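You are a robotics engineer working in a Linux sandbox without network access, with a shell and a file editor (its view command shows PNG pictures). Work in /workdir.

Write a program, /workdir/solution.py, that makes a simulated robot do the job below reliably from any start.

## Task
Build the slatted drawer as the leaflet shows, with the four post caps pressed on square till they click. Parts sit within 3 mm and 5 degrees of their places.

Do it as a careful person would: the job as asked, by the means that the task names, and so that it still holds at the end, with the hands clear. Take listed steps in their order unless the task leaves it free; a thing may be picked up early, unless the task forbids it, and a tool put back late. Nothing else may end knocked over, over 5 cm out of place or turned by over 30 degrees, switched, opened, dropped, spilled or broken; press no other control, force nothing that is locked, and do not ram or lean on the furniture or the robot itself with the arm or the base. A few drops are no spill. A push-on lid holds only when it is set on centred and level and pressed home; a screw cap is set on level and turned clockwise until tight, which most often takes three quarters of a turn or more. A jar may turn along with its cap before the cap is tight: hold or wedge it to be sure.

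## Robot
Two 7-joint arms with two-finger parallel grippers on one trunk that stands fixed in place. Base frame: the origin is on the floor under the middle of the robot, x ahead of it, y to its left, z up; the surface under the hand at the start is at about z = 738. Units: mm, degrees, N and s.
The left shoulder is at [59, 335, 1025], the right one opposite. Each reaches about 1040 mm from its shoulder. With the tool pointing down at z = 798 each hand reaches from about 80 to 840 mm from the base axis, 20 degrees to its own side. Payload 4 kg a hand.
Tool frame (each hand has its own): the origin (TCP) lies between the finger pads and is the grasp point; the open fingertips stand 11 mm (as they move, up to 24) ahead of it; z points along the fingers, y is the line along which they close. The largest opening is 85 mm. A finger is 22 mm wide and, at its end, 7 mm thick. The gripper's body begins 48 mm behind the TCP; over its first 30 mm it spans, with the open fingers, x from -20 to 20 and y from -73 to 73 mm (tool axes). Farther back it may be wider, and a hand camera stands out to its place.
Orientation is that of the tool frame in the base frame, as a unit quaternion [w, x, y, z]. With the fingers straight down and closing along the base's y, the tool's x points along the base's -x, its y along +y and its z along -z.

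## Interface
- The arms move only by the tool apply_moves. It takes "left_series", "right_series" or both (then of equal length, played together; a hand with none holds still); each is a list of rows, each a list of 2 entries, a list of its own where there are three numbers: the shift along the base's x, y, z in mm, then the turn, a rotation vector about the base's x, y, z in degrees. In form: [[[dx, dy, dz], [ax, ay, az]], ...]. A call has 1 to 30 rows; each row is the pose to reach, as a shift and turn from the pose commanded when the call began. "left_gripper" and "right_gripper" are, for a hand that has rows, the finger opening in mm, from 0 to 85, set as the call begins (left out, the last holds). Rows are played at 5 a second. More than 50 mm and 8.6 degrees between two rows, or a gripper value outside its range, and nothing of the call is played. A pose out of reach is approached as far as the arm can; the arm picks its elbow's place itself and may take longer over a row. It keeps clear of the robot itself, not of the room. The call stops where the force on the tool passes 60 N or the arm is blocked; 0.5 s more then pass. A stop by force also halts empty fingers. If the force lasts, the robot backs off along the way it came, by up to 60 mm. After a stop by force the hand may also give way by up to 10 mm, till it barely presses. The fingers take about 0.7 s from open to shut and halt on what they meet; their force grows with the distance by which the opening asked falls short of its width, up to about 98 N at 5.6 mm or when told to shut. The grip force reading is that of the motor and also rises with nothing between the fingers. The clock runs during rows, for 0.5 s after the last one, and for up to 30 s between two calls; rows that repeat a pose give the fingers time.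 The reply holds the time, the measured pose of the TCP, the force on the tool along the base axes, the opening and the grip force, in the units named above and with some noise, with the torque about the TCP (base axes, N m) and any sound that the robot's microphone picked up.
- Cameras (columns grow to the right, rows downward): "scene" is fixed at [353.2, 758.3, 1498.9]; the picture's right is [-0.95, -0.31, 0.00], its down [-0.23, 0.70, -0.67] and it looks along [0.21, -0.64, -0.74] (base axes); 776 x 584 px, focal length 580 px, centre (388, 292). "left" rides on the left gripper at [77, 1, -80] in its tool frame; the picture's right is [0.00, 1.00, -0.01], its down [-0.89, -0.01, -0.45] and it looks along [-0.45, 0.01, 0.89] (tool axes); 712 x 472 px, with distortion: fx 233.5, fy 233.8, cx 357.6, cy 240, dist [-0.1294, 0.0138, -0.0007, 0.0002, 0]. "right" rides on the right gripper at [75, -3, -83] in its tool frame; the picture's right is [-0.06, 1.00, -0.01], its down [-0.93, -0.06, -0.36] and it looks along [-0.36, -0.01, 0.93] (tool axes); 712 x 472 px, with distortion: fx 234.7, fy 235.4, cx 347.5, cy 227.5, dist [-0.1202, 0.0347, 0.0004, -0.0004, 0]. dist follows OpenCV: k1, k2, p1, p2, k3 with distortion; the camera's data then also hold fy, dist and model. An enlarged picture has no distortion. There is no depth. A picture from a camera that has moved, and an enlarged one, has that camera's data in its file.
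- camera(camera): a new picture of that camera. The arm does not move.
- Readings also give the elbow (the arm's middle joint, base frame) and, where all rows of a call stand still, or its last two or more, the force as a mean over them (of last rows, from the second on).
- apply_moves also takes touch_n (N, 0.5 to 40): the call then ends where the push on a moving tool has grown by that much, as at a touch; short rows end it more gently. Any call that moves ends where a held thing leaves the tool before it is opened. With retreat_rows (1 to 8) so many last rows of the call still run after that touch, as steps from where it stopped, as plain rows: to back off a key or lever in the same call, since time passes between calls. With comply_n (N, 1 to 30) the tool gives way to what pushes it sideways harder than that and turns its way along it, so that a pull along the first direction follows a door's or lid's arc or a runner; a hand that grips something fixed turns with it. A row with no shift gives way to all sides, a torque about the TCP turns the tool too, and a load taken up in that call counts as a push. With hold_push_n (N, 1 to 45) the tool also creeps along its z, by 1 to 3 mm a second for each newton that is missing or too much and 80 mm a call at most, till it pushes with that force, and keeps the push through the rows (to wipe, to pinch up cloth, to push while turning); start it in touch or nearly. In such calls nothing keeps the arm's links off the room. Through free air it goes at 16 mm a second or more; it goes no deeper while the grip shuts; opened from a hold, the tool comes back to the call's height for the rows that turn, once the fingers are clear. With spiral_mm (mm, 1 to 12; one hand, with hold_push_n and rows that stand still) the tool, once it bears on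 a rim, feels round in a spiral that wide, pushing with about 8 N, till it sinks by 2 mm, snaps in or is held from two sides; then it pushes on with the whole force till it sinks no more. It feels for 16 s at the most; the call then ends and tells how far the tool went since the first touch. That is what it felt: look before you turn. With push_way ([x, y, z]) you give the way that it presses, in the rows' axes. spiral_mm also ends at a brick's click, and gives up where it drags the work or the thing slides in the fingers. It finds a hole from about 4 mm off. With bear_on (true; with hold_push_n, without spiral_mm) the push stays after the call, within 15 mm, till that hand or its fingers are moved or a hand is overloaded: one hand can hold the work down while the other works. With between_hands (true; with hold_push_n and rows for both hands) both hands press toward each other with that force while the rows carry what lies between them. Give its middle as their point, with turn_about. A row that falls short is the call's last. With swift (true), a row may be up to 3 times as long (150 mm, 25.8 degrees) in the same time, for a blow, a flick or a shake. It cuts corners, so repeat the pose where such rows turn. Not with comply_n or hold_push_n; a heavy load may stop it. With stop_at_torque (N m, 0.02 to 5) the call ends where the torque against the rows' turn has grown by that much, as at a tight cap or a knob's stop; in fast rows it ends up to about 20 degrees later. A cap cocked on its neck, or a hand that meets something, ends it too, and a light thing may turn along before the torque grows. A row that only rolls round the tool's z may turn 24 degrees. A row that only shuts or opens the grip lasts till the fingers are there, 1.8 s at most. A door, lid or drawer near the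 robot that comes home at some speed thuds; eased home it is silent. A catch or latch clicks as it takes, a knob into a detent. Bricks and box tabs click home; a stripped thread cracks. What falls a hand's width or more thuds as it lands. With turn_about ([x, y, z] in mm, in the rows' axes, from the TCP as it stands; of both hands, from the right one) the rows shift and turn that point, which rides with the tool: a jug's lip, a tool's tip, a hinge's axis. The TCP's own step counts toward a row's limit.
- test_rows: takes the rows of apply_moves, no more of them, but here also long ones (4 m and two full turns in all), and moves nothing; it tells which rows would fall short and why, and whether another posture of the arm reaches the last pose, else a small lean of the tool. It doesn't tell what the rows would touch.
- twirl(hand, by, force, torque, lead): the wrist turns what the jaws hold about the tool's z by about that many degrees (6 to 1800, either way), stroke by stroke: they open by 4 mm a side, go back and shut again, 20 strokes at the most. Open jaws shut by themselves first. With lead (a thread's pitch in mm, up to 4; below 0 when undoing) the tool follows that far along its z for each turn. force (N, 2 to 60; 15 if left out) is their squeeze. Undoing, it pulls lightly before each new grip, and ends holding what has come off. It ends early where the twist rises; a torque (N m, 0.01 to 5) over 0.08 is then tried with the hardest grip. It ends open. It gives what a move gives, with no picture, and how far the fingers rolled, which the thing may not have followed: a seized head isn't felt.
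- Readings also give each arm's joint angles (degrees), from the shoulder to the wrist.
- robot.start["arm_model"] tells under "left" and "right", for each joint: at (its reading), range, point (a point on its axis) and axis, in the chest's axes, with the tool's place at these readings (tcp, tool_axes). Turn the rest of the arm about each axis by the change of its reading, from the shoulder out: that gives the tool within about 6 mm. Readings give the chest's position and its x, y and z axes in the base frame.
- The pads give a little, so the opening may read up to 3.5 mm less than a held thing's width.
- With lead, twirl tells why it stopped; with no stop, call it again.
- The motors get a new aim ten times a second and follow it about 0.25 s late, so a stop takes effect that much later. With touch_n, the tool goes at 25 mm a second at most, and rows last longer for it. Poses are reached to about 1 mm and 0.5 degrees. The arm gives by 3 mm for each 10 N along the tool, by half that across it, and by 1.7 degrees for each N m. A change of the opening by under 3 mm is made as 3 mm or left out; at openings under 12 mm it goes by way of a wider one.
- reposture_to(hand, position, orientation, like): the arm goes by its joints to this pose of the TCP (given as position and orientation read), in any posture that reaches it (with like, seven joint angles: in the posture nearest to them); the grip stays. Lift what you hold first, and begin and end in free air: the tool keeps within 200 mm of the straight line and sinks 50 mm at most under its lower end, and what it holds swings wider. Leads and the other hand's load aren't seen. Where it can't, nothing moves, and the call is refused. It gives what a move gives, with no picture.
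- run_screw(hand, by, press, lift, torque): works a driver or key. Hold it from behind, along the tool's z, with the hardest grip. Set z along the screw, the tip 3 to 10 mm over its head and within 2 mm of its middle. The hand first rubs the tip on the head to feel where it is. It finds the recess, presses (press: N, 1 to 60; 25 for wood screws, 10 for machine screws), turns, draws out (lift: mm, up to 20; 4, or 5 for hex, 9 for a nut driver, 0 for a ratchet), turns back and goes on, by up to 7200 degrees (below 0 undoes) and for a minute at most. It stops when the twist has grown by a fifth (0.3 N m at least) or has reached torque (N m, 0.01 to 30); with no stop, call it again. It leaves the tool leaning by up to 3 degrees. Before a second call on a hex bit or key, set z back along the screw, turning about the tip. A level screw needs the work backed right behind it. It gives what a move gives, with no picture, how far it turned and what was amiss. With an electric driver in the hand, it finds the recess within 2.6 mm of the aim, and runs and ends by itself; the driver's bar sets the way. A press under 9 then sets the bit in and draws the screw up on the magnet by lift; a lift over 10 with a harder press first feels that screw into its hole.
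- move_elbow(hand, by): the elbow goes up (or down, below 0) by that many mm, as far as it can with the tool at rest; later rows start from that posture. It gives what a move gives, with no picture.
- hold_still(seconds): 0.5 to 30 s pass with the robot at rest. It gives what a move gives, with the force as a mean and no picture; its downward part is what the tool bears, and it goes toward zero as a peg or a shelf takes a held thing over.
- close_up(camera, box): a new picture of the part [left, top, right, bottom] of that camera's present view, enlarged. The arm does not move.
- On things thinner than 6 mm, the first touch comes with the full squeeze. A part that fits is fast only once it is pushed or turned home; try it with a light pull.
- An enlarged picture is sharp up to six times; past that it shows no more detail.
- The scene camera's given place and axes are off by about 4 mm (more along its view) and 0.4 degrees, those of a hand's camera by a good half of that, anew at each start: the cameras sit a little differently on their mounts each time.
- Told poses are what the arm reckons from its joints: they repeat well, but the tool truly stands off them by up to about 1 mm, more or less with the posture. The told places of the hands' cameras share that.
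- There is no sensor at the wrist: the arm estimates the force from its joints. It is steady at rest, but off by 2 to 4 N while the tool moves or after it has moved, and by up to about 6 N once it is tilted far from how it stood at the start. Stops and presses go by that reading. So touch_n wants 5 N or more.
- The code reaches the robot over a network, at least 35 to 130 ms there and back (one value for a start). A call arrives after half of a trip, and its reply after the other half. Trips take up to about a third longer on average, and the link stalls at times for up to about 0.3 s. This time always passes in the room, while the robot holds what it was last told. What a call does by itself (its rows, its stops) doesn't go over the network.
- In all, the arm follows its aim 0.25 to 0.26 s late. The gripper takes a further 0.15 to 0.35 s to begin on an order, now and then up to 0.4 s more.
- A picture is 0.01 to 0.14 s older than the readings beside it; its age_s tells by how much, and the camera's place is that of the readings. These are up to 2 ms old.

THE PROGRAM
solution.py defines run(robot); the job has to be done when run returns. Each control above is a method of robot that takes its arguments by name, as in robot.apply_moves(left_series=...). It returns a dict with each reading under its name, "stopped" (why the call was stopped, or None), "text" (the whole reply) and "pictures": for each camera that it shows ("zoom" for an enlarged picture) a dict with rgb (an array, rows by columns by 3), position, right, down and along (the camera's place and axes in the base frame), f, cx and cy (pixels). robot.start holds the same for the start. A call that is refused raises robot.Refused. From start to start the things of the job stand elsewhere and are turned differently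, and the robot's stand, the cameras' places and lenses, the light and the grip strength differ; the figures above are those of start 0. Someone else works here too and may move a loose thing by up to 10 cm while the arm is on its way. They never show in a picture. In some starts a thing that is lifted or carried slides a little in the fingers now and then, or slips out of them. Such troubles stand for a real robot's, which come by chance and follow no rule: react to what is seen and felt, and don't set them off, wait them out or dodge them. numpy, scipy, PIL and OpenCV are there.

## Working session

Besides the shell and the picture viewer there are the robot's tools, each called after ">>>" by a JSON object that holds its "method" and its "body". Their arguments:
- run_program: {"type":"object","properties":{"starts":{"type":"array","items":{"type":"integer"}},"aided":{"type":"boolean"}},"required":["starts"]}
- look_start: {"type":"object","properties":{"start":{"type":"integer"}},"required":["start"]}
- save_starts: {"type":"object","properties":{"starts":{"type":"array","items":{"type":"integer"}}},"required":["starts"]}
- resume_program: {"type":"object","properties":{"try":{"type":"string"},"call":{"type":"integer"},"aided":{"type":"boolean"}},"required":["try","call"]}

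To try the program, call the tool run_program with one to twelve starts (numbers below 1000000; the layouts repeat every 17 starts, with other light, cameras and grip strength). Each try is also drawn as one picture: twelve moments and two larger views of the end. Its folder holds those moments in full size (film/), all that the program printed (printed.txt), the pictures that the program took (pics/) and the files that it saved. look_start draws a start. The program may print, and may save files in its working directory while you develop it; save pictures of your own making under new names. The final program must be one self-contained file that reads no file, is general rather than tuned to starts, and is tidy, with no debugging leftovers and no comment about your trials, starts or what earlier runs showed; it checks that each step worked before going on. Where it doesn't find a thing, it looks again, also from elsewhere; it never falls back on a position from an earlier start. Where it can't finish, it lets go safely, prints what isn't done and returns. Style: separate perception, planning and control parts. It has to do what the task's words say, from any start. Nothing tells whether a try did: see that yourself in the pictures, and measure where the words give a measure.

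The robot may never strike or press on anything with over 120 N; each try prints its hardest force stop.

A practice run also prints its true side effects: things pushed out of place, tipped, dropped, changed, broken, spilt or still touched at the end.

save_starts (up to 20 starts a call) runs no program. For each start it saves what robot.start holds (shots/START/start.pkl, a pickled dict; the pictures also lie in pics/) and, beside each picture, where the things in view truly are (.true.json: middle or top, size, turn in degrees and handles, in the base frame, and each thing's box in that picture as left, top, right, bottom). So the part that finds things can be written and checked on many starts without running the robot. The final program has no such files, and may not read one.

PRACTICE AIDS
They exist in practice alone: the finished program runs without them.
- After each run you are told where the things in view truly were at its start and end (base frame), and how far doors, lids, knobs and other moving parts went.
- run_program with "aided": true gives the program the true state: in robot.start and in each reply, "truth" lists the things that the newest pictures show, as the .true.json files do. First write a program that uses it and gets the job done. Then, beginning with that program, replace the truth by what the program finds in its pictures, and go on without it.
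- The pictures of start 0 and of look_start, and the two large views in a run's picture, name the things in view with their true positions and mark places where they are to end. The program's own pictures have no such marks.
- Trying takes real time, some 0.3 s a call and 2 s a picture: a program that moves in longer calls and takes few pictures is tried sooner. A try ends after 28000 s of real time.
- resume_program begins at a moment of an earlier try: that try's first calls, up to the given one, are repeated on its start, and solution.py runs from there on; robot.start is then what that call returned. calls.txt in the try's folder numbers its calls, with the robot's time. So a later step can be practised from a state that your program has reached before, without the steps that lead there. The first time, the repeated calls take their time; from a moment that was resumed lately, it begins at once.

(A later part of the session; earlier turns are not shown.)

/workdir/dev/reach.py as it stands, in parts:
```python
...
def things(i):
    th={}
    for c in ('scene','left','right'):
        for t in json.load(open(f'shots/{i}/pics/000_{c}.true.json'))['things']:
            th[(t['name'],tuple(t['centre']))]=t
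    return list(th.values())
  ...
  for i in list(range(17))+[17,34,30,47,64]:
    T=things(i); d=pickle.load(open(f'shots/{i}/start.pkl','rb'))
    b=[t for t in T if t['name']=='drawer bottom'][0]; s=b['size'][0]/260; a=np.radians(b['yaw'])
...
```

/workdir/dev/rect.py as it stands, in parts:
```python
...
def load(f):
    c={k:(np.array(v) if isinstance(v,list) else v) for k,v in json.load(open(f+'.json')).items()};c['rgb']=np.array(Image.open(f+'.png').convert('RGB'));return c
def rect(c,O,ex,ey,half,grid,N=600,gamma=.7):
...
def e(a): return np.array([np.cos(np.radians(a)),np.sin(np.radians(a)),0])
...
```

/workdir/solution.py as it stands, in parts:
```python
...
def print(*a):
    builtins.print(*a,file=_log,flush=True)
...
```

View /workdir/dev/m.jpg

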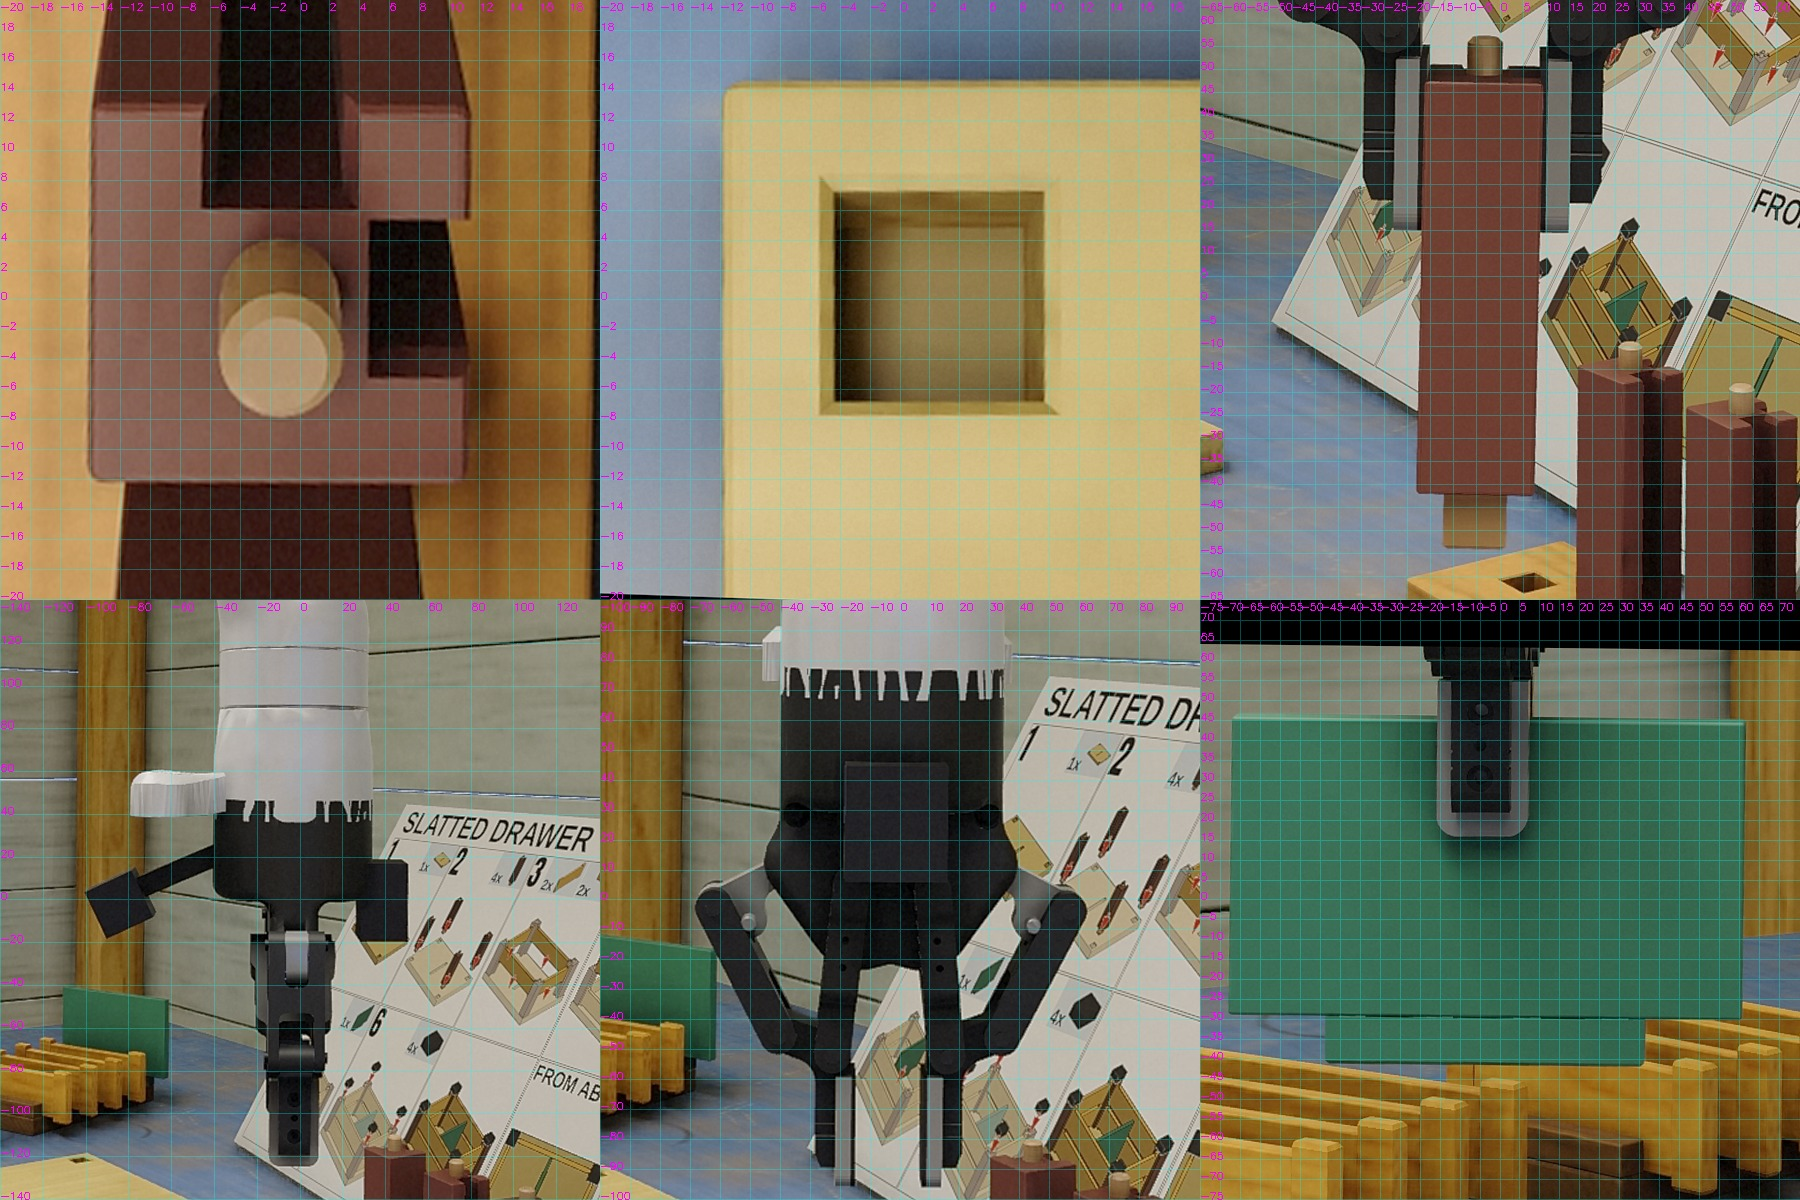

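```bash
cd /workdir; mkdir -p src
cat > src/a_geometry.py <<'E'
"""Builds the slatted drawer: four posts, two rings of slats, the divider and four caps.

Sections: geometry, models, perception, planning, control, and the job itself.
Lengths are in mm, angles in degrees, forces in N; poses are 4x4 matrices in the base frame.
"""
import itertools
from dataclasses import dataclass, field

import cv2
import numpy as np
from scipy.spatial.transform import Rotation

# ======================================================================================
# Geometry
# ======================================================================================

X, Y, Z = np.eye(3)
FINGERS_DOWN = np.diag([1.0, -1.0, -1.0])


def turn(vector):
    return Rotation.from_rotvec(vector, degrees=True).as_matrix()


def turn_vector(rotation):
    return Rotation.from_matrix(rotation).as_rotvec(degrees=True)


def frame(origin=(0, 0, 0), rotation=None):
    pose = np.eye(4)
    pose[:3, 3] = origin
    if rotation is not None:
        pose[:3, :3] = rotation
    return pose


def upright(x, y, z, yaw=0.0):
    return frame((x, y, z), turn(yaw * Z))


def inverse(pose):
    return frame(-pose[:3, :3].T @ pose[:3, 3], pose[:3, :3].T)


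def carry(pose, points):
    return np.asarray(points) @ pose[:3, :3].T + pose[:3, 3]


def shifted(pose, shift):
    return frame(pose[:3, 3] + shift, pose[:3, :3])


def norm(vectors):
    return np.linalg.norm(vectors, axis=-1)


def unit(vectors):
    return vectors / np.maximum(norm(vectors), 1e-9)[..., None]


def wrap(angle, period=360.0):
    return (angle + period / 2) % period - period / 2


def heading(vector):
    return np.degrees(np.arctan2(vector[1], vector[0]))


def yaw_of(pose):
    return heading(pose[:3, 0])


def angle_between(a, b):
    return np.degrees(np.arctan2(norm(np.cross(a, b)), np.dot(a, b)))


def difference(a, b):
    """Distance and angle between two poses."""
    return norm(a[:3, 3] - b[:3, 3]), norm(turn_vector(a[:3, :3] @ b[:3, :3].T))


def lean_and_spin(rotation):
    """Splits a tool orientation into a lean off the vertical (a rotation vector) and a spin."""
    lean = unit(np.cross(-Z, rotation[:, 2])) * angle_between(-Z, rotation[:, 2])
    return lean, heading(turn(-lean) @ rotation[:, 0])


def tool_pose(origin, spin, lean=(0, 0, 0)):
    """A tool pose whose camera side points along `spin`, leant off the vertical by `lean`."""
    return frame(origin, turn(lean) @ turn(spin * Z) @ FINGERS_DOWN)


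@dataclass
class Box:
    pose: np.ndarray
    half: np.ndarray

    @staticmethod
    def spanning(xs, ys, zs):
        limits = np.array([xs, ys, zs], float)
        return Box(frame(limits.mean(axis=1)), np.ptp(limits, axis=1) / 2)

    def placed(self, pose, scale=1.0):
        return Box(pose @ frame(self.pose[:3, 3] * scale, self.pose[:3, :3]), self.half * scale)

    def local(self, points):
        return (points - self.pose[:3, 3]) @ self.pose[:3, :3]

    def distance(self, points):
        """Signed distance of points from the box's surface."""
        beyond = np.abs(self.local(points)) - self.half
        return norm(np.maximum(beyond, 0)) + np.minimum(beyond.max(axis=-1), 0)

    def hides(self, eye, points, margin=0.0):
        """Which of the sight lines from `eye` to `points` pass through the box."""
        start = self.local(eye)
        way = self.local(points) - start + 1e-9
        low, high = (-self.half - margin - start) / way, (self.half + margin - start) / way
        enter, leave = np.minimum(low, high).max(axis=-1), np.maximum(low, high).min(axis=-1)
        return (enter < leave) & (enter < 1) & (leave > 0)

    def outline(self, spacing):
        """Points along the box's twelve edges."""
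        ticks = [np.linspace(-h, h, int(np.ceil(2 * h / spacing)) + 1) for h in self.half]
        grid = np.stack(np.meshgrid(*ticks), axis=-1).reshape(-1, 3)
        return carry(self.pose, grid[np.isclose(np.abs(grid), self.half).sum(axis=1) >= 2])
E
cat > dev/collect.py <<'E'

import pickle
_log=open('log.txt','w')
def log(*a): print(*a,file=_log,flush=True)
class Hd:
    def __init__(s,robot,side):
        s.robot=robot;s.side=side;s.r=robot.start;m=robot.start['arm_model'][side]
        s.S=np.array(m['point'][1])+robot.start['chest position']
        s.sign=1 if side=='left' else -1
        s.aim=s.pose
    @property
    def pose(s):
        return frame(s.r[s.side+'_position'],Rotation.from_quat(s.r[s.side+'_orientation'],scalar_first=True).as_matrix())
    def par(s,T,near=0):
        lean,spin=lean_and_spin(T[:3,:3]);az=heading(T[:3,3]-310*T[:3,2]-s.S)
        return np.r_[T[:3,3],lean,az+near+wrap(spin-az-near)]
    def go(s,T,gap=None):
        a=s.par(s.aim,-s.sign*s.r[s.side+'_joint angles'][6]);b=s.par(T)
        n=int(max(1,np.ceil(norm((b-a)[:3])/45),np.ceil(norm((b-a)[3:])/7.5)))
        P=[tool_pose(p[:3],p[6],p[3:6]) for p in np.linspace(a,b,n+1)[1:]];P+=P[-1:]
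        for i in range(0,len(P),22):
            rows=[[(p[:3,3]-s.aim[:3,3]).tolist(),turn_vector(p[:3,:3]@s.aim[:3,:3].T).tolist()] for p in P[i:i+22]]
            kw={s.side+'_series':rows}
            if gap is not None: kw[s.side+'_gripper']=gap
            s.r=s.robot.apply_moves(**kw);s.aim=P[i:i+22][-1]
        log(s.side,s.r['t'],np.round(b),np.round(difference(s.pose,T),1),np.round(s.r[s.side+'_joint angles']),s.r['stopped'],[k for k in s.r if 'reach' in k])
        if difference(s.pose,T)[0]>3 or difference(s.pose,T)[1]>2: s.aim=s.pose
        if abs(s.r[s.side+'_joint angles'][2])>35:
            s.r=s.robot.move_elbow(hand=s.side,by=200);log('  elbow',s.r['t'],np.round(difference(s.pose,T),1),np.round(s.r[s.side+'_joint angles']),[l for l in s.r['text'].split('\n') if not l.startswith(('left_','right_','chest','t:'))])
    def look(s,box=(60,0,652,392)):
        r=s.robot.close_up(camera=s.side,box=list(box));return dict(pic=r['pictures']['zoom'],side=s.side,tool=s.pose,gap=s.r[s.side+'_finger_gap'],truth=r['truth'])
def run(robot):
    out=dict(survey=[],calib=[],truth=robot.start['truth'])
    hs=[Hd(robot,'left'),Hd(robot,'right')]
    for h in hs: h.go(tool_pose([420,h.sign*520,1030],-h.sign*90),30)
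    b=[t for t in robot.start['truth'] if t['name']=='drawer bottom'][0]
    for h in hs:
        g=h.sign
        for x,y,z,sp in((420,300,1030,-90),(440,30,1030,-90),(600,130,1050,90),(640,430,1050,90),(420,520,1030,90)):
            h.go(tool_pose([x,g*y,z],g*sp));out['survey'].append(h.look())
        c=np.array(b['centre']);az=heading(c-h.S);u=np.array([np.cos(np.radians(az)),np.sin(np.radians(az)),0]);v=np.cross(Z,u)
        for sp,ln in((130,-10*v),(0,-35*v),(-130,-10*v),(-90,25*u*g-15*v)):
            T=tool_pose(c+200*Z,az+g*sp,ln)
            while norm(T[:3,3]-310*T[:3,2]-h.S)>715: T[:3,3]-=5*u
            h.go(T);out['calib'].append(h.look())
        h.go(tool_pose([420,h.sign*520,1030],-h.sign*90),30)
    pickle.dump(out,open('data.pkl','wb'))
E
cat src/a_geometry.py dev/collect.py > solution.py
```

```text
(no output)
```

>>> {"method": "run_program", "body": {"starts": [0,2,6,7,11,13,15], "aided": true}}

```text
start 0: the program ran to its end; ended at 81 s after 45 calls; force stops 0; side effects: none; picture: runs/006_start0/film.png
truly, at the start (base frame, mm): drawer bottom middle [531.0, 40.0, 747.0], turned -85.0 degrees; corner post middle [680.0, -174.0, 798.0], turned 140.0 degrees; corner post middle [645.0, -216.0, 798.0], turned 44.0 degrees; corner post middle [610.0, -258.0, 798.0], turned -40.0 degrees; corner post middle [575.0, -300.0, 798.0], turned -42.0 degrees; long slat middle [432.0, 406.0, 771.0], turned 74.0 degrees; long slat middle [463.0, 397.0, 771.0], turned 74.0 degrees; long slat middle [494.0, 389.0, 771.0], turned 74.0 degrees; long slat middle [525.0, 380.0, 771.0], turned 74.0 degrees; short slat middle [694.0, 316.0, 771.0], turned 71.0 degrees; short slat middle [725.0, 305.0, 771.0], turned 71.0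 degrees; short slat middle [755.0, 294.0, 771.0], turned 71.0 degrees; short slat middle [785.0, 284.0, 771.0], turned 71.0 degrees; divider middle [816.0, 273.0, 795.0], turned 71.0 degrees; post cap middle [564.0, -158.0, 745.0], turned -4.0 degrees; post cap middle [326.0, -105.0, 745.0], turned 94.0 degrees
truly, at the end (base frame, mm): drawer bottom middle [531.0, 40.0, 747.0], turned -85.0 degrees; corner post middle [680.0, -174.0, 798.0], turned 140.0 degrees; corner post middle [645.0, -216.0, 798.0], turned 44.0 degrees; corner post middle [610.0, -258.0, 798.0], turned -40.0 degrees; corner post middle [575.0, -300.0, 798.0], turned -42.0 degrees; long slat middle [432.0, 406.0, 771.0], turned 74.0 degrees; long slat middle [463.0, 397.0, 771.0], turned 74.0 degrees; long slat middle [494.0, 389.0, 771.0], turned 74.0 degrees; long slat middle [525.0, 380.0, 771.0], turned 74.0 degrees; short slat middle [694.0, 316.0, 771.0], turned 71.0 degrees; short slat middle [725.0, 305.0, 771.0], turned 71.0 degrees; short slat middle [755.0, 294.0, 771.0], turned 71.0 degrees; short slat middle [785.0, 284.0, 771.0], turned 71.0 degrees; divider middle [816.0, 273.0, 795.0], turned 71.0 degrees; post cap middle [564.0, -158.0, 745.0], turned -4.0 degrees; post cap middle [326.0, -105.0, 745.0], turned 94.0 degrees

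start 2: the program ran to its end; ended at 85 s after 45 calls; force stops 0; side effects: none; picture: runs/006_start2/film.png
truly, at the start (base frame, mm): drawer bottom middle [443.0, 229.0, 745.0], turned -73.0 degrees; corner post middle [592.0, 51.0, 802.0], turned 178.0 degrees; corner post middle [594.0, -11.0, 802.0], turned 6.0 degrees; corner post middle [597.0, -73.0, 802.0], turned 2.0 degrees; corner post middle [599.0, -135.0, 802.0], turned 92.0 degrees; long slat middle [313.0, 510.0, 772.0], turned 89.0 degrees; long slat middle [350.0, 510.0, 772.0], turned 89.0 degrees; long slat middle [386.0, 509.0, 772.0], turned 89.0 degrees; long slat middle [422.0, 509.0, 772.0], turned 89.0 degrees; short slat middle [542.0, 537.0, 772.0], turned -47.0 degrees; short slat middle [568.0, 562.0, 772.0], turned 134.0 degrees; short slat middle [594.0, 588.0, 772.0], turned 134.0 degrees; short slat middle [621.0, 613.0, 772.0], turned 134.0 degrees; divider middle [647.0, 638.0, 799.0], turned 134.0 degrees; post cap middle [660.0, 174.0, 742.0], turned 105.0 degrees; post cap middle [747.0, -44.0, 742.0], turned -153.0 degrees
truly, at the end (base frame, mm): drawer bottom middle [443.0, 229.0, 745.0], turned -73.0 degrees; corner post middle [592.0, 51.0, 802.0], turned 178.0 degrees; corner post middle [594.0, -11.0, 802.0], turned 6.0 degrees; corner post middle [597.0, -73.0, 802.0], turned 2.0 degrees; corner post middle [599.0, -135.0, 802.0], turned 92.0 degrees; long slat middle [313.0, 510.0, 772.0], turned 89.0 degrees; long slat middle [350.0, 510.0, 772.0], turned 89.0 degrees; long slat middle [386.0, 509.0, 772.0], turned 89.0 degrees; long slat middle [422.0, 509.0, 772.0], turned 89.0 degrees; short slat middle [542.0, 537.0, 772.0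], turned -47.0 degrees; short slat middle [568.0, 562.0, 772.0], turned 134.0 degrees; short slat middle [594.0, 588.0, 772.0], turned 134.0 degrees; short slat middle [621.0, 613.0, 772.0], turned 134.0 degrees; divider middle [647.0, 638.0, 799.0], turned 134.0 degrees; post cap middle [660.0, 174.0, 742.0], turned 105.0 degrees; post cap middle [747.0, -44.0, 742.0], turned -153.0 degrees

start 6: the program ran to its end; ended at 80 s after 47 calls; force stops 0; side effects: none; picture: runs/006_start6/film.png
truly, at the start (base frame, mm): drawer bottom middle [582.0, -73.0, 757.0], turned 170.0 degrees; corner post middle [490.0, -246.0, 809.0], turned -32.0 degrees; corner post middle [461.0, -293.0, 809.0], turned -122.0 degrees; corner post middle [431.0, -340.0, 809.0], turned -116.0 degrees; corner post middle [402.0, -387.0, 809.0], turned -126.0 degrees; long slat middle [375.0, 209.0, 782.0], turned 78.0 degrees; long slat middle [407.0, 202.0, 782.0], turned 78.0 degrees; long slat middle [439.0, 195.0, 782.0], turned 78.0 degrees; long slat middle [476.0, 210.0, 782.0], turned 78.0 degrees; short slat middle [590.0, 227.0, 782.0], turned 105.0 degrees; short slat middle [622.0, 235.0, 782.0], turned 105.0 degrees; short slat middle [653.0, 244.0, 782.0], turned 105.0 degrees; short slat middle [685.0, 252.0, 782.0], turned 105.0 degrees; divider middle [716.0, 261.0, 806.0], turned 105.0 degrees; post cap middle [301.0, -437.0, 756.0], turned -114.0 degrees; post cap middle [318.0, -77.0, 756.0], turned -170.0 degrees
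truly, at the end (base frame, mm): drawer bottom middle [582.0, -73.0, 757.0], turned 170.0 degrees; corner post middle [490.0, -246.0, 809.0], turned -32.0 degrees; corner post middle [461.0, -293.0, 809.0], turned -122.0 degrees; corner post middle [431.0, -340.0, 809.0], turned -116.0 degrees; corner post middle [402.0, -387.0, 809.0], turned -126.0 degrees; long slat middle [375.0, 209.0, 782.0], turned 78.0 degrees; long slat middle [407.0, 202.0, 782.0], turned 78.0 degrees; long slat middle [439.0, 195.0, 782.0], turned 78.0 degrees; long slat middle [476.0, 210.0, 782.0], turned 78.0 degrees; short slat middle [590.0, 227.0, 782.0], turned 105.0 degrees; short slat middle [622.0, 235.0, 782.0], turned 105.0 degrees; short slat middle [653.0, 244.0, 782.0], turned 105.0 degrees; short slat middle [685.0, 252.0, 782.0], turned 105.0 degrees; divider middle [716.0, 261.0, 806.0], turned 105.0 degrees; post cap middle [301.0, -437.0, 756.0], turned -114.0 degrees; post cap middle [318.0, -77.0, 756.0], turned -170.0 degrees

start 7: the program ran to its end; ended at 81 s after 47 calls; force stops 0; side effects: none; picture: runs/006_start7/film.png
truly, at the start (base frame, mm): drawer bottom middle [564.0, 72.0, 753.0], turned 97.0 degrees; corner post middle [568.0, -106.0, 803.0], turned -7.0 degrees; corner post middle [558.0, -159.0, 803.0], turned -101.0 degrees; corner post middle [547.0, -213.0, 803.0], turned -103.0 degrees; corner post middle [537.0, -266.0, 803.0], turned -105.0 degrees; long slat middle [483.0, 373.0, 777.0], turned 68.0 degrees; long slat middle [512.0, 361.0, 777.0], turned 68.0 degrees; long slat middle [542.0, 349.0, 777.0], turned 68.0 degrees; long slat middle [572.0, 337.0, 777.0], turned 68.0 degrees; short slat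 middle [676.0, 318.0, 777.0], turned -66.0 degrees; short slat middle [705.0, 331.0, 777.0], turned 114.0 degrees; short slat middle [734.0, 344.0, 777.0], turned 114.0 degrees; short slat middle [763.0, 357.0, 777.0], turned 114.0 degrees; divider middle [792.0, 371.0, 800.0], turned -66.0 degrees; post cap middle [411.0, -118.0, 751.0], turned -154.0 degrees; post cap middle [327.0, -92.0, 751.0], turned -93.0 degrees
truly, at the end (base frame, mm): drawer bottom middle [564.0, 72.0, 753.0], turned 97.0 degrees; corner post middle [568.0, -106.0, 803.0], turned -7.0 degrees; corner post middle [558.0, -159.0, 803.0], turned -101.0 degrees; corner post middle [547.0, -213.0, 803.0], turned -103.0 degrees; corner post middle [537.0, -266.0, 803.0], turned -105.0 degrees; long slat middle [483.0, 373.0, 777.0], turned 68.0 degrees; long slat middle [512.0, 361.0, 777.0], turned 68.0 degrees; long slat middle [542.0, 349.0, 777.0], turned 68.0 degrees; long slat middle [572.0, 337.0, 777.0], turned 68.0 degrees; short slat middle [676.0, 318.0, 777.0], turned -66.0 degrees; short slat middle [705.0, 331.0, 777.0], turned 114.0 degrees; short slat middle [734.0, 344.0, 777.0], turned 114.0 degrees; short slat middle [763.0, 357.0, 777.0], turned 114.0 degrees; divider middle [792.0, 371.0, 800.0], turned -66.0 degrees; post cap middle [411.0, -118.0, 751.0], turned -154.0 degrees; post cap middle [327.0, -92.0, 751.0], turned -93.0 degrees

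start 11: the program ran to its end; ended at 84 s after 47 calls; force stops 0; side effects: none; picture: runs/006_start11/film.png
truly, at the start (base frame, mm): drawer bottom middle [535.0, 277.0, 757.0], turned 4.0 degrees; corner post middle [704.0, 62.0, 810.0], turned -116.0 degrees; corner post middle [682.0, 7.0, 810.0], turned 66.0 degrees; corner post middle [660.0, -47.0, 810.0], turned -22.0 degrees; corner post middle [638.0, -101.0, 810.0], turned 68.0 degrees; long slat middle [287.0, 513.0, 782.0], turned 88.0 degrees; long slat middle [321.0, 511.0, 782.0], turned 88.0 degrees; long slat middle [356.0, 510.0, 782.0], turned 88.0 degrees; long slat middle [390.0, 509.0, 782.0], turned 88.0 degrees; short slat middle [534.0, 452.0, 782.0], turned 106.0 degrees; short slat middle [567.0, 462.0, 782.0], turned 106.0 degrees; short slat middle [600.0, 471.0, 782.0], turned 106.0 degrees; short slat middle [633.0, 480.0, 782.0], turned 106.0 degrees; divider middle [665.0, 490.0, 807.0], turned 106.0 degrees; post cap middle [360.0, 83.0, 755.0], turned 159.0 degrees; post cap middle [415.0, -148.0, 755.0], turned 89.0 degrees
truly, at the end (base frame, mm): drawer bottom middle [535.0, 277.0, 757.0], turned 4.0 degrees; corner post middle [704.0, 62.0, 810.0], turned -116.0 degrees; corner post middle [682.0, 7.0, 810.0], turned 66.0 degrees; corner post middle [660.0, -47.0, 810.0], turned -22.0 degrees; corner post middle [638.0, -101.0, 810.0], turned 68.0 degrees; long slat middle [287.0, 513.0, 782.0], turned 88.0 degrees; long slat middle [321.0, 511.0, 782.0], turned 88.0 degrees; long slat middle [356.0, 510.0, 782.0], turned 88.0 degrees; long slat middle [390.0, 509.0, 782.0], turned 88.0 degrees; short slat middle [534.0, 452.0, 782.0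], turned 106.0 degrees; short slat middle [567.0, 462.0, 782.0], turned 106.0 degrees; short slat middle [600.0, 471.0, 782.0], turned 106.0 degrees; short slat middle [633.0, 480.0, 782.0], turned 106.0 degrees; divider middle [665.0, 490.0, 807.0], turned 106.0 degrees; post cap middle [360.0, 83.0, 755.0], turned 159.0 degrees; post cap middle [415.0, -148.0, 755.0], turned 89.0 degrees

start 13: the program ran to its end; ended at 88 s after 49 calls; force stops 0; side effects: none; picture: runs/006_start13/film.png
truly, at the start (base frame, mm): drawer bottom middle [593.0, -23.0, 758.0], turned 71.0 degrees; corner post middle [566.0, -225.0, 809.0], turned -27.0 degrees; corner post middle [544.0, -276.0, 809.0], turned 162.0 degrees; corner post middle [522.0, -326.0, 809.0], turned -20.0 degrees; corner post middle [500.0, -377.0, 809.0], turned 152.0 degrees; long slat middle [507.0, 300.0, 782.0], turned 78.0 degrees; long slat middle [539.0, 293.0, 782.0], turned -101.0 degrees; long slat middle [570.0, 287.0, 782.0], turned 78.0 degrees; long slat middle [602.0, 280.0, 782.0], turned 78.0 degrees; short slat middle [732.0, 251.0, 782.0], turned -101.0 degrees; short slat middle [764.0, 245.0, 782.0], turned 79.0 degrees; short slat middle [795.0, 239.0, 782.0], turned 79.0 degrees; short slat middle [827.0, 232.0, 782.0], turned 79.0 degrees; divider middle [859.0, 226.0, 806.0], turned 79.0 degrees; post cap middle [658.0, -217.0, 756.0], turned -154.0 degrees; post cap middle [487.0, -449.0, 756.0], turned -122.0 degrees
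truly, at the end (base frame, mm): drawer bottom middle [593.0, -23.0, 758.0], turned 71.0 degrees; corner post middle [566.0, -225.0, 809.0], turned -27.0 degrees; corner post middle [544.0, -276.0, 809.0], turned 162.0 degrees; corner post middle [522.0, -326.0, 809.0], turned -20.0 degrees; corner post middle [500.0, -377.0, 809.0], turned 152.0 degrees; long slat middle [507.0, 300.0, 782.0], turned 78.0 degrees; long slat middle [539.0, 293.0, 782.0], turned -101.0 degrees; long slat middle [570.0, 287.0, 782.0], turned 78.0 degrees; long slat middle [602.0, 280.0, 782.0], turned 78.0 degrees; short slat middle [732.0, 251.0, 782.0], turned -101.0 degrees; short slat middle [764.0, 245.0, 782.0], turned 79.0 degrees; short slat middle [795.0, 239.0, 782.0], turned 79.0 degrees; short slat middle [827.0, 232.0, 782.0], turned 79.0 degrees; divider middle [859.0, 226.0, 806.0], turned 79.0 degrees; post cap middle [658.0, -217.0, 756.0], turned -154.0 degrees; post cap middle [487.0, -449.0, 756.0], turned -122.0 degrees

start 15: the program ran to its end; ended at 80 s after 46 calls; force stops 0; side effects: none; picture: runs/006_start15/film.png
truly, at the start (base frame, mm): drawer bottom middle [596.0, -92.0, 745.0], turned -2.0 degrees; corner post middle [555.0, -307.0, 801.0], turned -93.0 degrees; corner post middle [552.0, -368.0, 801.0], turned -93.0 degrees; corner post middle [549.0, -429.0, 801.0], turned -3.0 degrees; corner post middle [546.0, -491.0, 801.0], turned 88.0 degrees; long slat middle [504.0, 216.0, 772.0], turned 66.0 degrees; long slat middle [537.0, 201.0, 772.0], turned 66.0 degrees; long slat middle [570.0, 187.0, 772.0], turned 66.0 degrees; long slat middle [603.0, 173.0, 772.0], turned 66.0 degrees; short slat middle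 [645.0, 107.0, 772.0], turned 82.0 degrees; short slat middle [680.0, 101.0, 772.0], turned 82.0 degrees; short slat middle [716.0, 96.0, 772.0], turned 82.0 degrees; short slat middle [751.0, 91.0, 772.0], turned 82.0 degrees; divider middle [787.0, 86.0, 799.0], turned 82.0 degrees; post cap middle [736.0, -411.0, 743.0], turned -162.0 degrees; post cap middle [544.0, -573.0, 743.0], turned 56.0 degrees
truly, at the end (base frame, mm): drawer bottom middle [596.0, -92.0, 745.0], turned -2.0 degrees; corner post middle [555.0, -307.0, 801.0], turned -93.0 degrees; corner post middle [552.0, -368.0, 801.0], turned -93.0 degrees; corner post middle [549.0, -429.0, 801.0], turned -3.0 degrees; corner post middle [546.0, -491.0, 801.0], turned 88.0 degrees; long slat middle [504.0, 216.0, 772.0], turned 66.0 degrees; long slat middle [537.0, 201.0, 772.0], turned 66.0 degrees; long slat middle [570.0, 187.0, 772.0], turned 66.0 degrees; long slat middle [603.0, 173.0, 772.0], turned 66.0 degrees; short slat middle [645.0, 107.0, 772.0], turned 82.0 degrees; short slat middle [680.0, 101.0, 772.0], turned 82.0 degrees; short slat middle [716.0, 96.0, 772.0], turned 82.0 degrees; short slat middle [751.0, 91.0, 772.0], turned 82.0 degrees; divider middle [787.0, 86.0, 799.0], turned 82.0 degrees; post cap middle [736.0, -411.0, 743.0], turned -162.0 degrees; post cap middle [544.0, -573.0, 743.0], turned 56.0 degrees
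```

```bash
cd /workdir; ls runs; cut -c1-250 runs/*_start11/log.txt | sed 's/  */ /g'
```

```text
002_start12
002_start4
004_start0
005_start12
006_start0
006_start11
006_start13
006_start15
006_start2
006_start6
006_start7
left 8.7 [ 420. 520. 1030. 0. -0. 0. -90.] [0.5 0.2] [-24. 15. 5. 92. -1. 73. 119.] None []
right 12.2 [ 420. -520. 1030. 0. -0. 0. 90.] [0.4 0.2] [ -1. 16. 36. 94. -10. 74. 129.] None []
 elbow 13.0 [0.6 0.2] [ -1. 16. 36. 94. -10. 74. 128.] ['right hand out of reach, approached as far as the arm can: row 1']
left 14.8 [ 420. 300. 1030. 0. -0. 0. -90.] [0.5 0.2] [ -2. 9. -7. 100. 1. 71. 84.] None []
left 17.1 [ 440. 30. 1030. 0. -0. 0. -90.] [0.5 0.2] [ 29. 26. -14. 77. 6. 78. 47.] None []
left 23.3 [ 600. 130. 1050. 0. -0. 0. 90.] [0.9 0. ] [ 32. 40. 28. 51. -17. 93. -100.] None []
left 25.4 [ 640. 430. 1050. 0. -0. 0. 90.] [0.7 0. ] [ 1. 42. 28. 47. -18. 94. -71.] None []
left 27.4 [ 420. 520. 1030. 0. -0. 0. 90.] [0.7 0.1] [ -4. 16. 32. 93. -8. 74. -53.] None []
left 29.8 [535. 277. 957. -1. -10. 0. 123.] [0.2 0.2] [ 29. 22. 31. 100. -16. 52. -115.] None []
left 34.2 [535. 277. 957. -4. -35. 0. -7.] [0.6 0.2] [ 3. 11. -3. 125. 2. 8. -1.] None []
left 38.6 [ 535. 277. 957. -1. -10. 0. -137.] [0.4 0.3] [-22. 26. -40. 98. 22. 53. 111.] None []
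 elbow 39.7 [0.1 0.3] [-16. 24. -30. 98. 16. 52. 116.] ['left hand out of reach, approached as far as the arm can: row 1']
left 41.9 [535. 277. 957. 23. -18. 0. -97.] [0.3 0.4] [ 17. 23. -10. 103. 41. 54. 47.] None []
left 44.1 [ 420. 520. 1030. 0. -0. 0. -90.] [0.9 0.2] [-32. 15. -6. 92. 1. 73. 117.] None []
right 45.9 [ 420. -300. 1030. 0. -0. 0. 90.] [0.6 0.2] [ 27. 9. 26. 101. -4. 71. 90.] None []
right 48.2 [ 440. -30. 1030. 0. -0. 0. 90.] [0.5 0.2] [49. 25. 17. 78. -7. 78. 58.] None []
right 54.4 [ 600. -130. 1050. 0. -0. 0. -90.] [0.8 0.1] [ 42. 44. 56. 52. -36. 98. -91.] None []
 elbow 56.1 [0.6 0.1] [ 33. 40. 31. 51. -19. 93. -99.] ['right hand out of reach, approached as far as the arm can: row 1']
right 59.0 [ 640. -430. 1050. 0. -0. 0. -90.] [0.7 0.1] [ 2. 42. 30. 47. -20. 95. -70.] None []
right 61.7 [ 420. -520. 1030. 0. -0. 0. -90.] [0.3 0.1] [ -2. 16. 34. 94. -9. 74. -52.] None []
right 66.2 [508. 241. 957. 8. -6. 0. -78.] [0.5 0.3] [ 55. 59. 14. 28. -13. 84. -126.] None []
right 70.6 [535. 277. 957. 28. -21. 0. 52.] [0.3 0.3] [ 47. 46. -11. 65. 13. 35. -8.] None []
right 75.0 [508. 241. 957. 8. -6. 0. 182.] [0.5 0.3] [ 45. 62. -36. 27. 32. 86. 122.] None []
 elbow 76.8 [0.8 0.3] [ 50. 59. -6. 28. 5. 83. 129.] ['right hand out of reach, approached as far as the arm can: row 1']
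right 79.0 [520. 257. 957. -3. -29. 0. 142.] [0.4 0.3] [66. 60. 12. 32. 17. 77. 80.] None []
right 83.5 [ 420. -520. 1030. 0. -0. 0. 90.] [0.2 0.2] [ -2. 16. 34. 94. -9. 74. 128.] None []
```

```bash
cd /workdir; cat > dev/v1.py <<'E'
import pickle,glob,numpy as np,cv2
from PIL import Image
rows=[]
for st in (2,6,13,15):
    d=pickle.load(open(f'runs/006_start{st}/data.pkl','rb'))
    V=d['survey']+d['calib']
    rows.append(np.hstack([cv2.resize(V[i]['pic']['rgb'],(445,297),interpolation=cv2.INTER_AREA) for i in (0,3,8,11)]))
    print(st,[(v['pic']['f'],v['pic']['rgb'].shape,v['pic']['cx'],v['pic']['cy']) for v in V[:6:5]])
Image.fromarray(np.vstack(rows)).save('dev/m.jpg',quality=90)
E
python3 dev/v1.py
```

```text
2 [(279.1, (475, 712, 3), 376.9, 284.9), (224.7, (475, 712, 3), 366.2, 288.7)]
6 [(213.3, (475, 712, 3), 336.0, 291.7), (174.9, (475, 712, 3), 342.9, 277.4)]
13 [(248.5, (475, 712, 3), 369.6, 301.1), (254.9, (475, 712, 3), 345.0, 283.9)]
15 [(337.7, (475, 712, 3), 361.0, 300.8), (282.2, (475, 712, 3), 362.3, 279.6)]
```

View /workdir/dev/m.jpg

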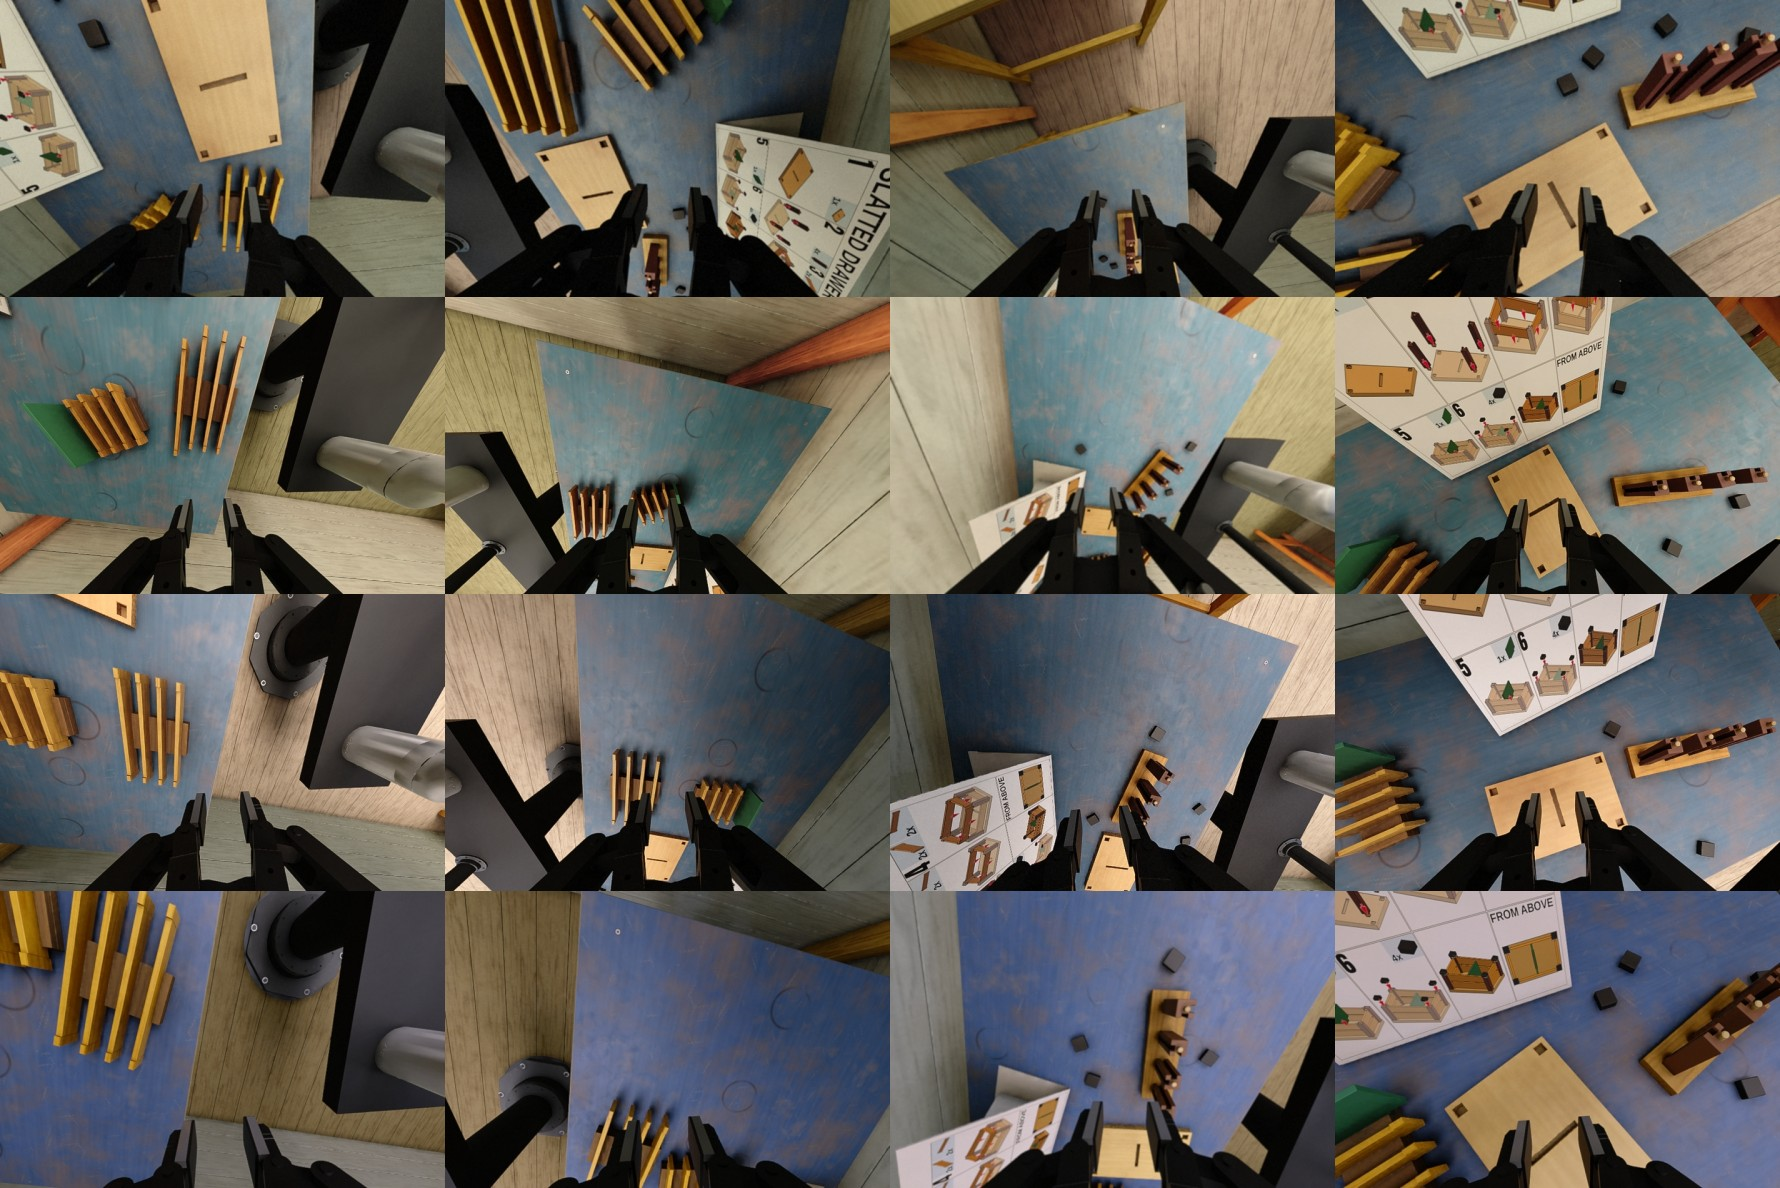

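```bash
cd /workdir; cat > dev/col.py <<'E'
import pickle,glob,numpy as np,cv2,sys
sys.path[:0]=['dev','src']
from a_geometry import *
from reach import things
from PIL import Image
def proj(c,P):
    v=P-c['position'];d=v@c['along'];x=v@c['right']/d;y=v@c['down']/d;r2=x*x+y*y;k=1
    if 'dist' in c:k=1+c['dist'][0]*r2+c['dist'][1]*r2*r2
    uv=np.c_[c['cx']+c['f']*x*k,c['cy']+c['f']*y*k];H,W=c['rgb'].shape[:2]
    ok=(r2<1.3)&(uv[:,0]>2)&(uv[:,0]<W-3)&(uv[:,1]>2)&(uv[:,1]<H-3)
    if W==712: ok&=y<.12
    return uv[ok].round().astype(int)
S={}
sets=[]
for f in glob.glob('shots/*'):
    i=int(f[6:]);sets+=[(c,things(i)) for c in pickle.load(open(f+'/start.pkl','rb'))['pictures'].values()]
for f in glob.glob('runs/006*/data.pkl'):
    d=pickle.load(open(f,'rb'));sets+=[(v['pic'],d['truth']) for v in d['survey']+d['calib']]
rng=np.random.default_rng(0)
for c,T in sets:
    im=cv2.GaussianBlur(c['rgb'],(0,0),.7).astype(float)
    blue=im[im[...,2]>im[...,0]*1.2+3]; 
    if len(blue)<100: print('noblue');continue
    ref=np.median(blue.mean(1))
    for t in T:
        o=upright(*t['centre'],t['yaw']);h=np.array(t['size'])/2;n=t['name']
        loc=rng.uniform(-1,1,(40,3))*h*{'drawer bottom':[.8,.8,0],'corner post':[.3,.3,.2],'divider':[.8,0,.2],'post cap':[.5,.5,0]}.get(n,[.7,0,0])+Z*h*{'corner post':.4,'divider':.7,'drawer bottom':1,'post cap':1}.get(n,.8)
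        uv=proj(c,carry(o,loc))
        if len(uv)>20:S.setdefault(n.split()[-1],[]).append([*np.median(im[uv[:,1],uv[:,0]],0),ref])
        if n=='post cap':
            a=rng.uniform(0,7,8);uv=proj(c,carry(o,np.c_[40*np.cos(a),40*np.sin(a),-7+0*a]))
            for p in uv:S.setdefault('table',[]).append([*im[p[1],p[0]],ref])
cols=dict(table=(0,120,255),bottom=(255,200,0),slat=(255,120,0),post=(200,0,60),divider=(0,180,0),cap=(0,0,0))
o=np.full((600,1400,3),255,'u1')
for g in np.arange(-1,1.01,.2):
    for x0 in(0,700):cv2.line(o,(int(x0+350+g*300),0),(int(x0+350+g*300),600),(200,)*3);cv2.putText(o,'%.1f'%g,(int(x0+350+g*300),10),0,.35,0)
for g in np.arange(-.6,1.7,.2):cv2.line(o,(0,int(430-g*250)),(700,int(430-g*250)),(200,)*3);cv2.putText(o,'%.1f'%g,(0,int(430-g*250)),0,.35,0)
for g in np.arange(-1.6,1.3,.2):cv2.line(o,(700,int(260-g*200)),(1400,int(260-g*200)),(200,)*3);cv2.putText(o,'%.1f'%g,(700,int(260-g*200)),0,.35,0)
for k,col in cols.items():
    A=np.array(S[k]);L=np.log(A+5);u=L[:,0]-L[:,1];v=L[:,1]-L[:,2];b=np.log(A[:,:3].mean(1)+5)-L[:,3]
    for x,y,z in zip(u,v,b):cv2.circle(o,(int(350+x*300),int(430-y*250)),2,col,-1);cv2.circle(o,(int(1050+x*300),int(260-z*200)),2,col,-1)
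Image.fromarray(o).save('dev/m.png')
E
python3 dev/col.py
```

```text
noblue
noblue
noblue
noblue
noblue
noblue
noblue
noblue
noblue
```

View /workdir/dev/m.png

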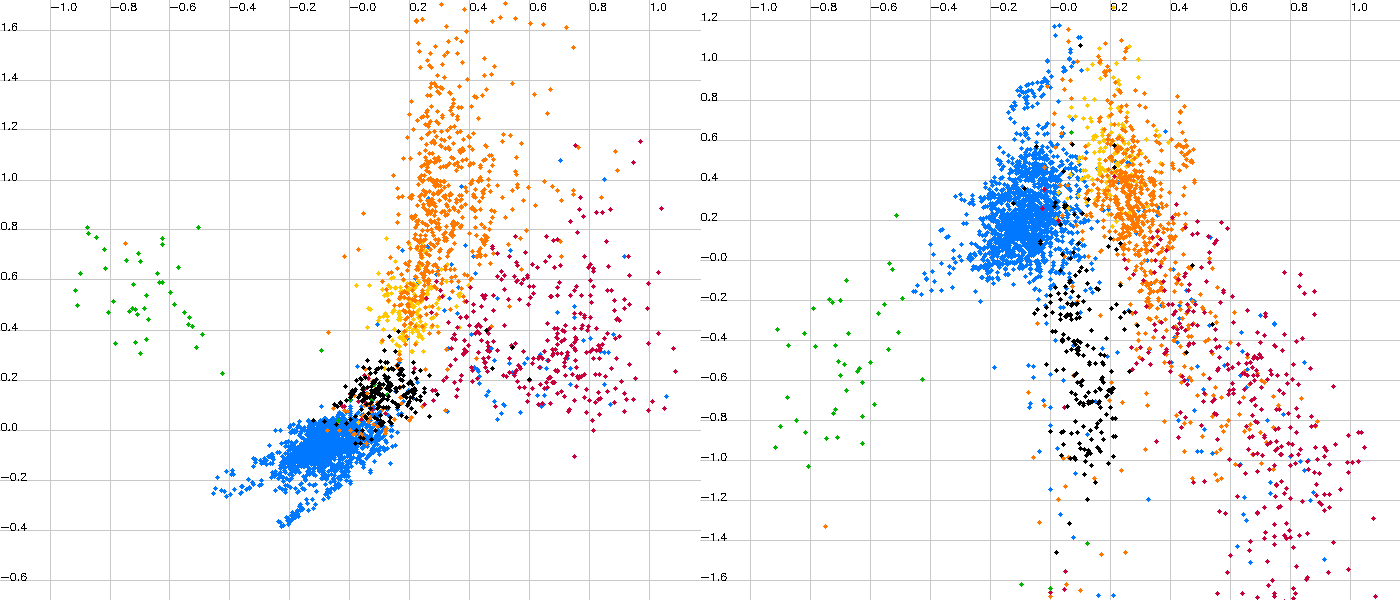

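```bash
cd /workdir; cat > dev/v2.py <<'E'
import pickle,sys;sys.path[:0]=['dev']
from rect import *
d='runs/005_start12/pics/';s=.970
L=lambda n:load(n)
st=lambda i:pickle.load(open(f'shots/{i}/start.pkl','rb'))['pictures']['scene']
ims=[rect(L('runs/002_start4/pics/006_zoom'),[470.7,-347.5,762],1.058*e(76.5),1.058*e(166.5),140,20),
rect(L('runs/004_start0/pics/026_zoom'),[531,40,755.5],.947*e(-85),.947*e(5),60,10),
rect(L('runs/002_start12/pics/005_zoom'),[426-3.6,353-1.7,774],s*e(-65),s*Z,120,10),
rect(L('runs/002_start12/pics/004_zoom'),[613-3.8,349-1,774],s*e(-75),s*Z,80,10)]
V=pickle.load(open('runs/006_start6/data.pkl','rb'))['survey']
ims+=[rect(V[0]['pic'],[423,198,749+26],.958*e(-12),.958*e(78),130,20),rect(V[2]['pic'],[653,244,749+26],.958*e(15),.958*e(105),130,20)]
Image.fromarray(np.vstack([np.hstack(ims[:3]),np.hstack(ims[3:])])).save('dev/m.jpg',quality=90)
from scipy.optimize import least_squares
k=776/620
for i,z,pts in((0,738,[(247,290),(357,180),(285,30),(137,141)]),(2,735,[((1633-1240)*k,189*k),((1714-1240)*k,298*k),((1813-1240)*k,183*k),((1698-1240)*k,93*k)]),(3,747,[(372*k,(702-467)*k),(512*k,(844-467)*k),(617*k,(687-467)*k),(445*k,(573-467)*k)]),(16,743,[((967-620)*k,(1153-934)*k),((1087-620)*k,(1259-934)*k),((1174-620)*k,(1127-934)*k),((1030-620)*k,(1038-934)*k)]),(10,738,[((1002-620)*k,174*k),((1074-620)*k,274*k),((1170-620)*k,171*k),((1066-620)*k,73*k)])):
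    c=st(i)
    def r(p):
        o=np.array([p[0],p[1],z+4]);a=e(p[2]+90)*p[3]/2;u=(e(p[2])*np.cos(np.radians(p[5]))+Z*np.sin(np.radians(p[5])))*p[4]
        P=np.array([o+a,o-a,o-a+u,o+a+u])-c['position'];dd=P@c['along']
        return (np.c_[c['cx']+c['f']*(P@c['right'])/dd,c['cy']+c['f']*(P@c['down'])/dd]-pts).ravel()
    q=least_squares(r,[800,0,0,400,300,55]);print(i,np.round(q.x,1),np.abs(q.fun).max().round(1))
E
python3 dev/v2.py
```

```text
0 [770.   -6.9  -9.3 388.  309.7  63.2] 4.5
2 [760.6 245.    9.8 421.2 272.6  60.8] 1.5
3 [ 818.  -101.6   14.2  443.6  321.9   62.6] 2.1
16 [712.5 -96.4   2.1 423.4 294.8  58.5] 1.9
10 [826.1  38.5   8.3 372.  299.2  63.1] 1.7
```

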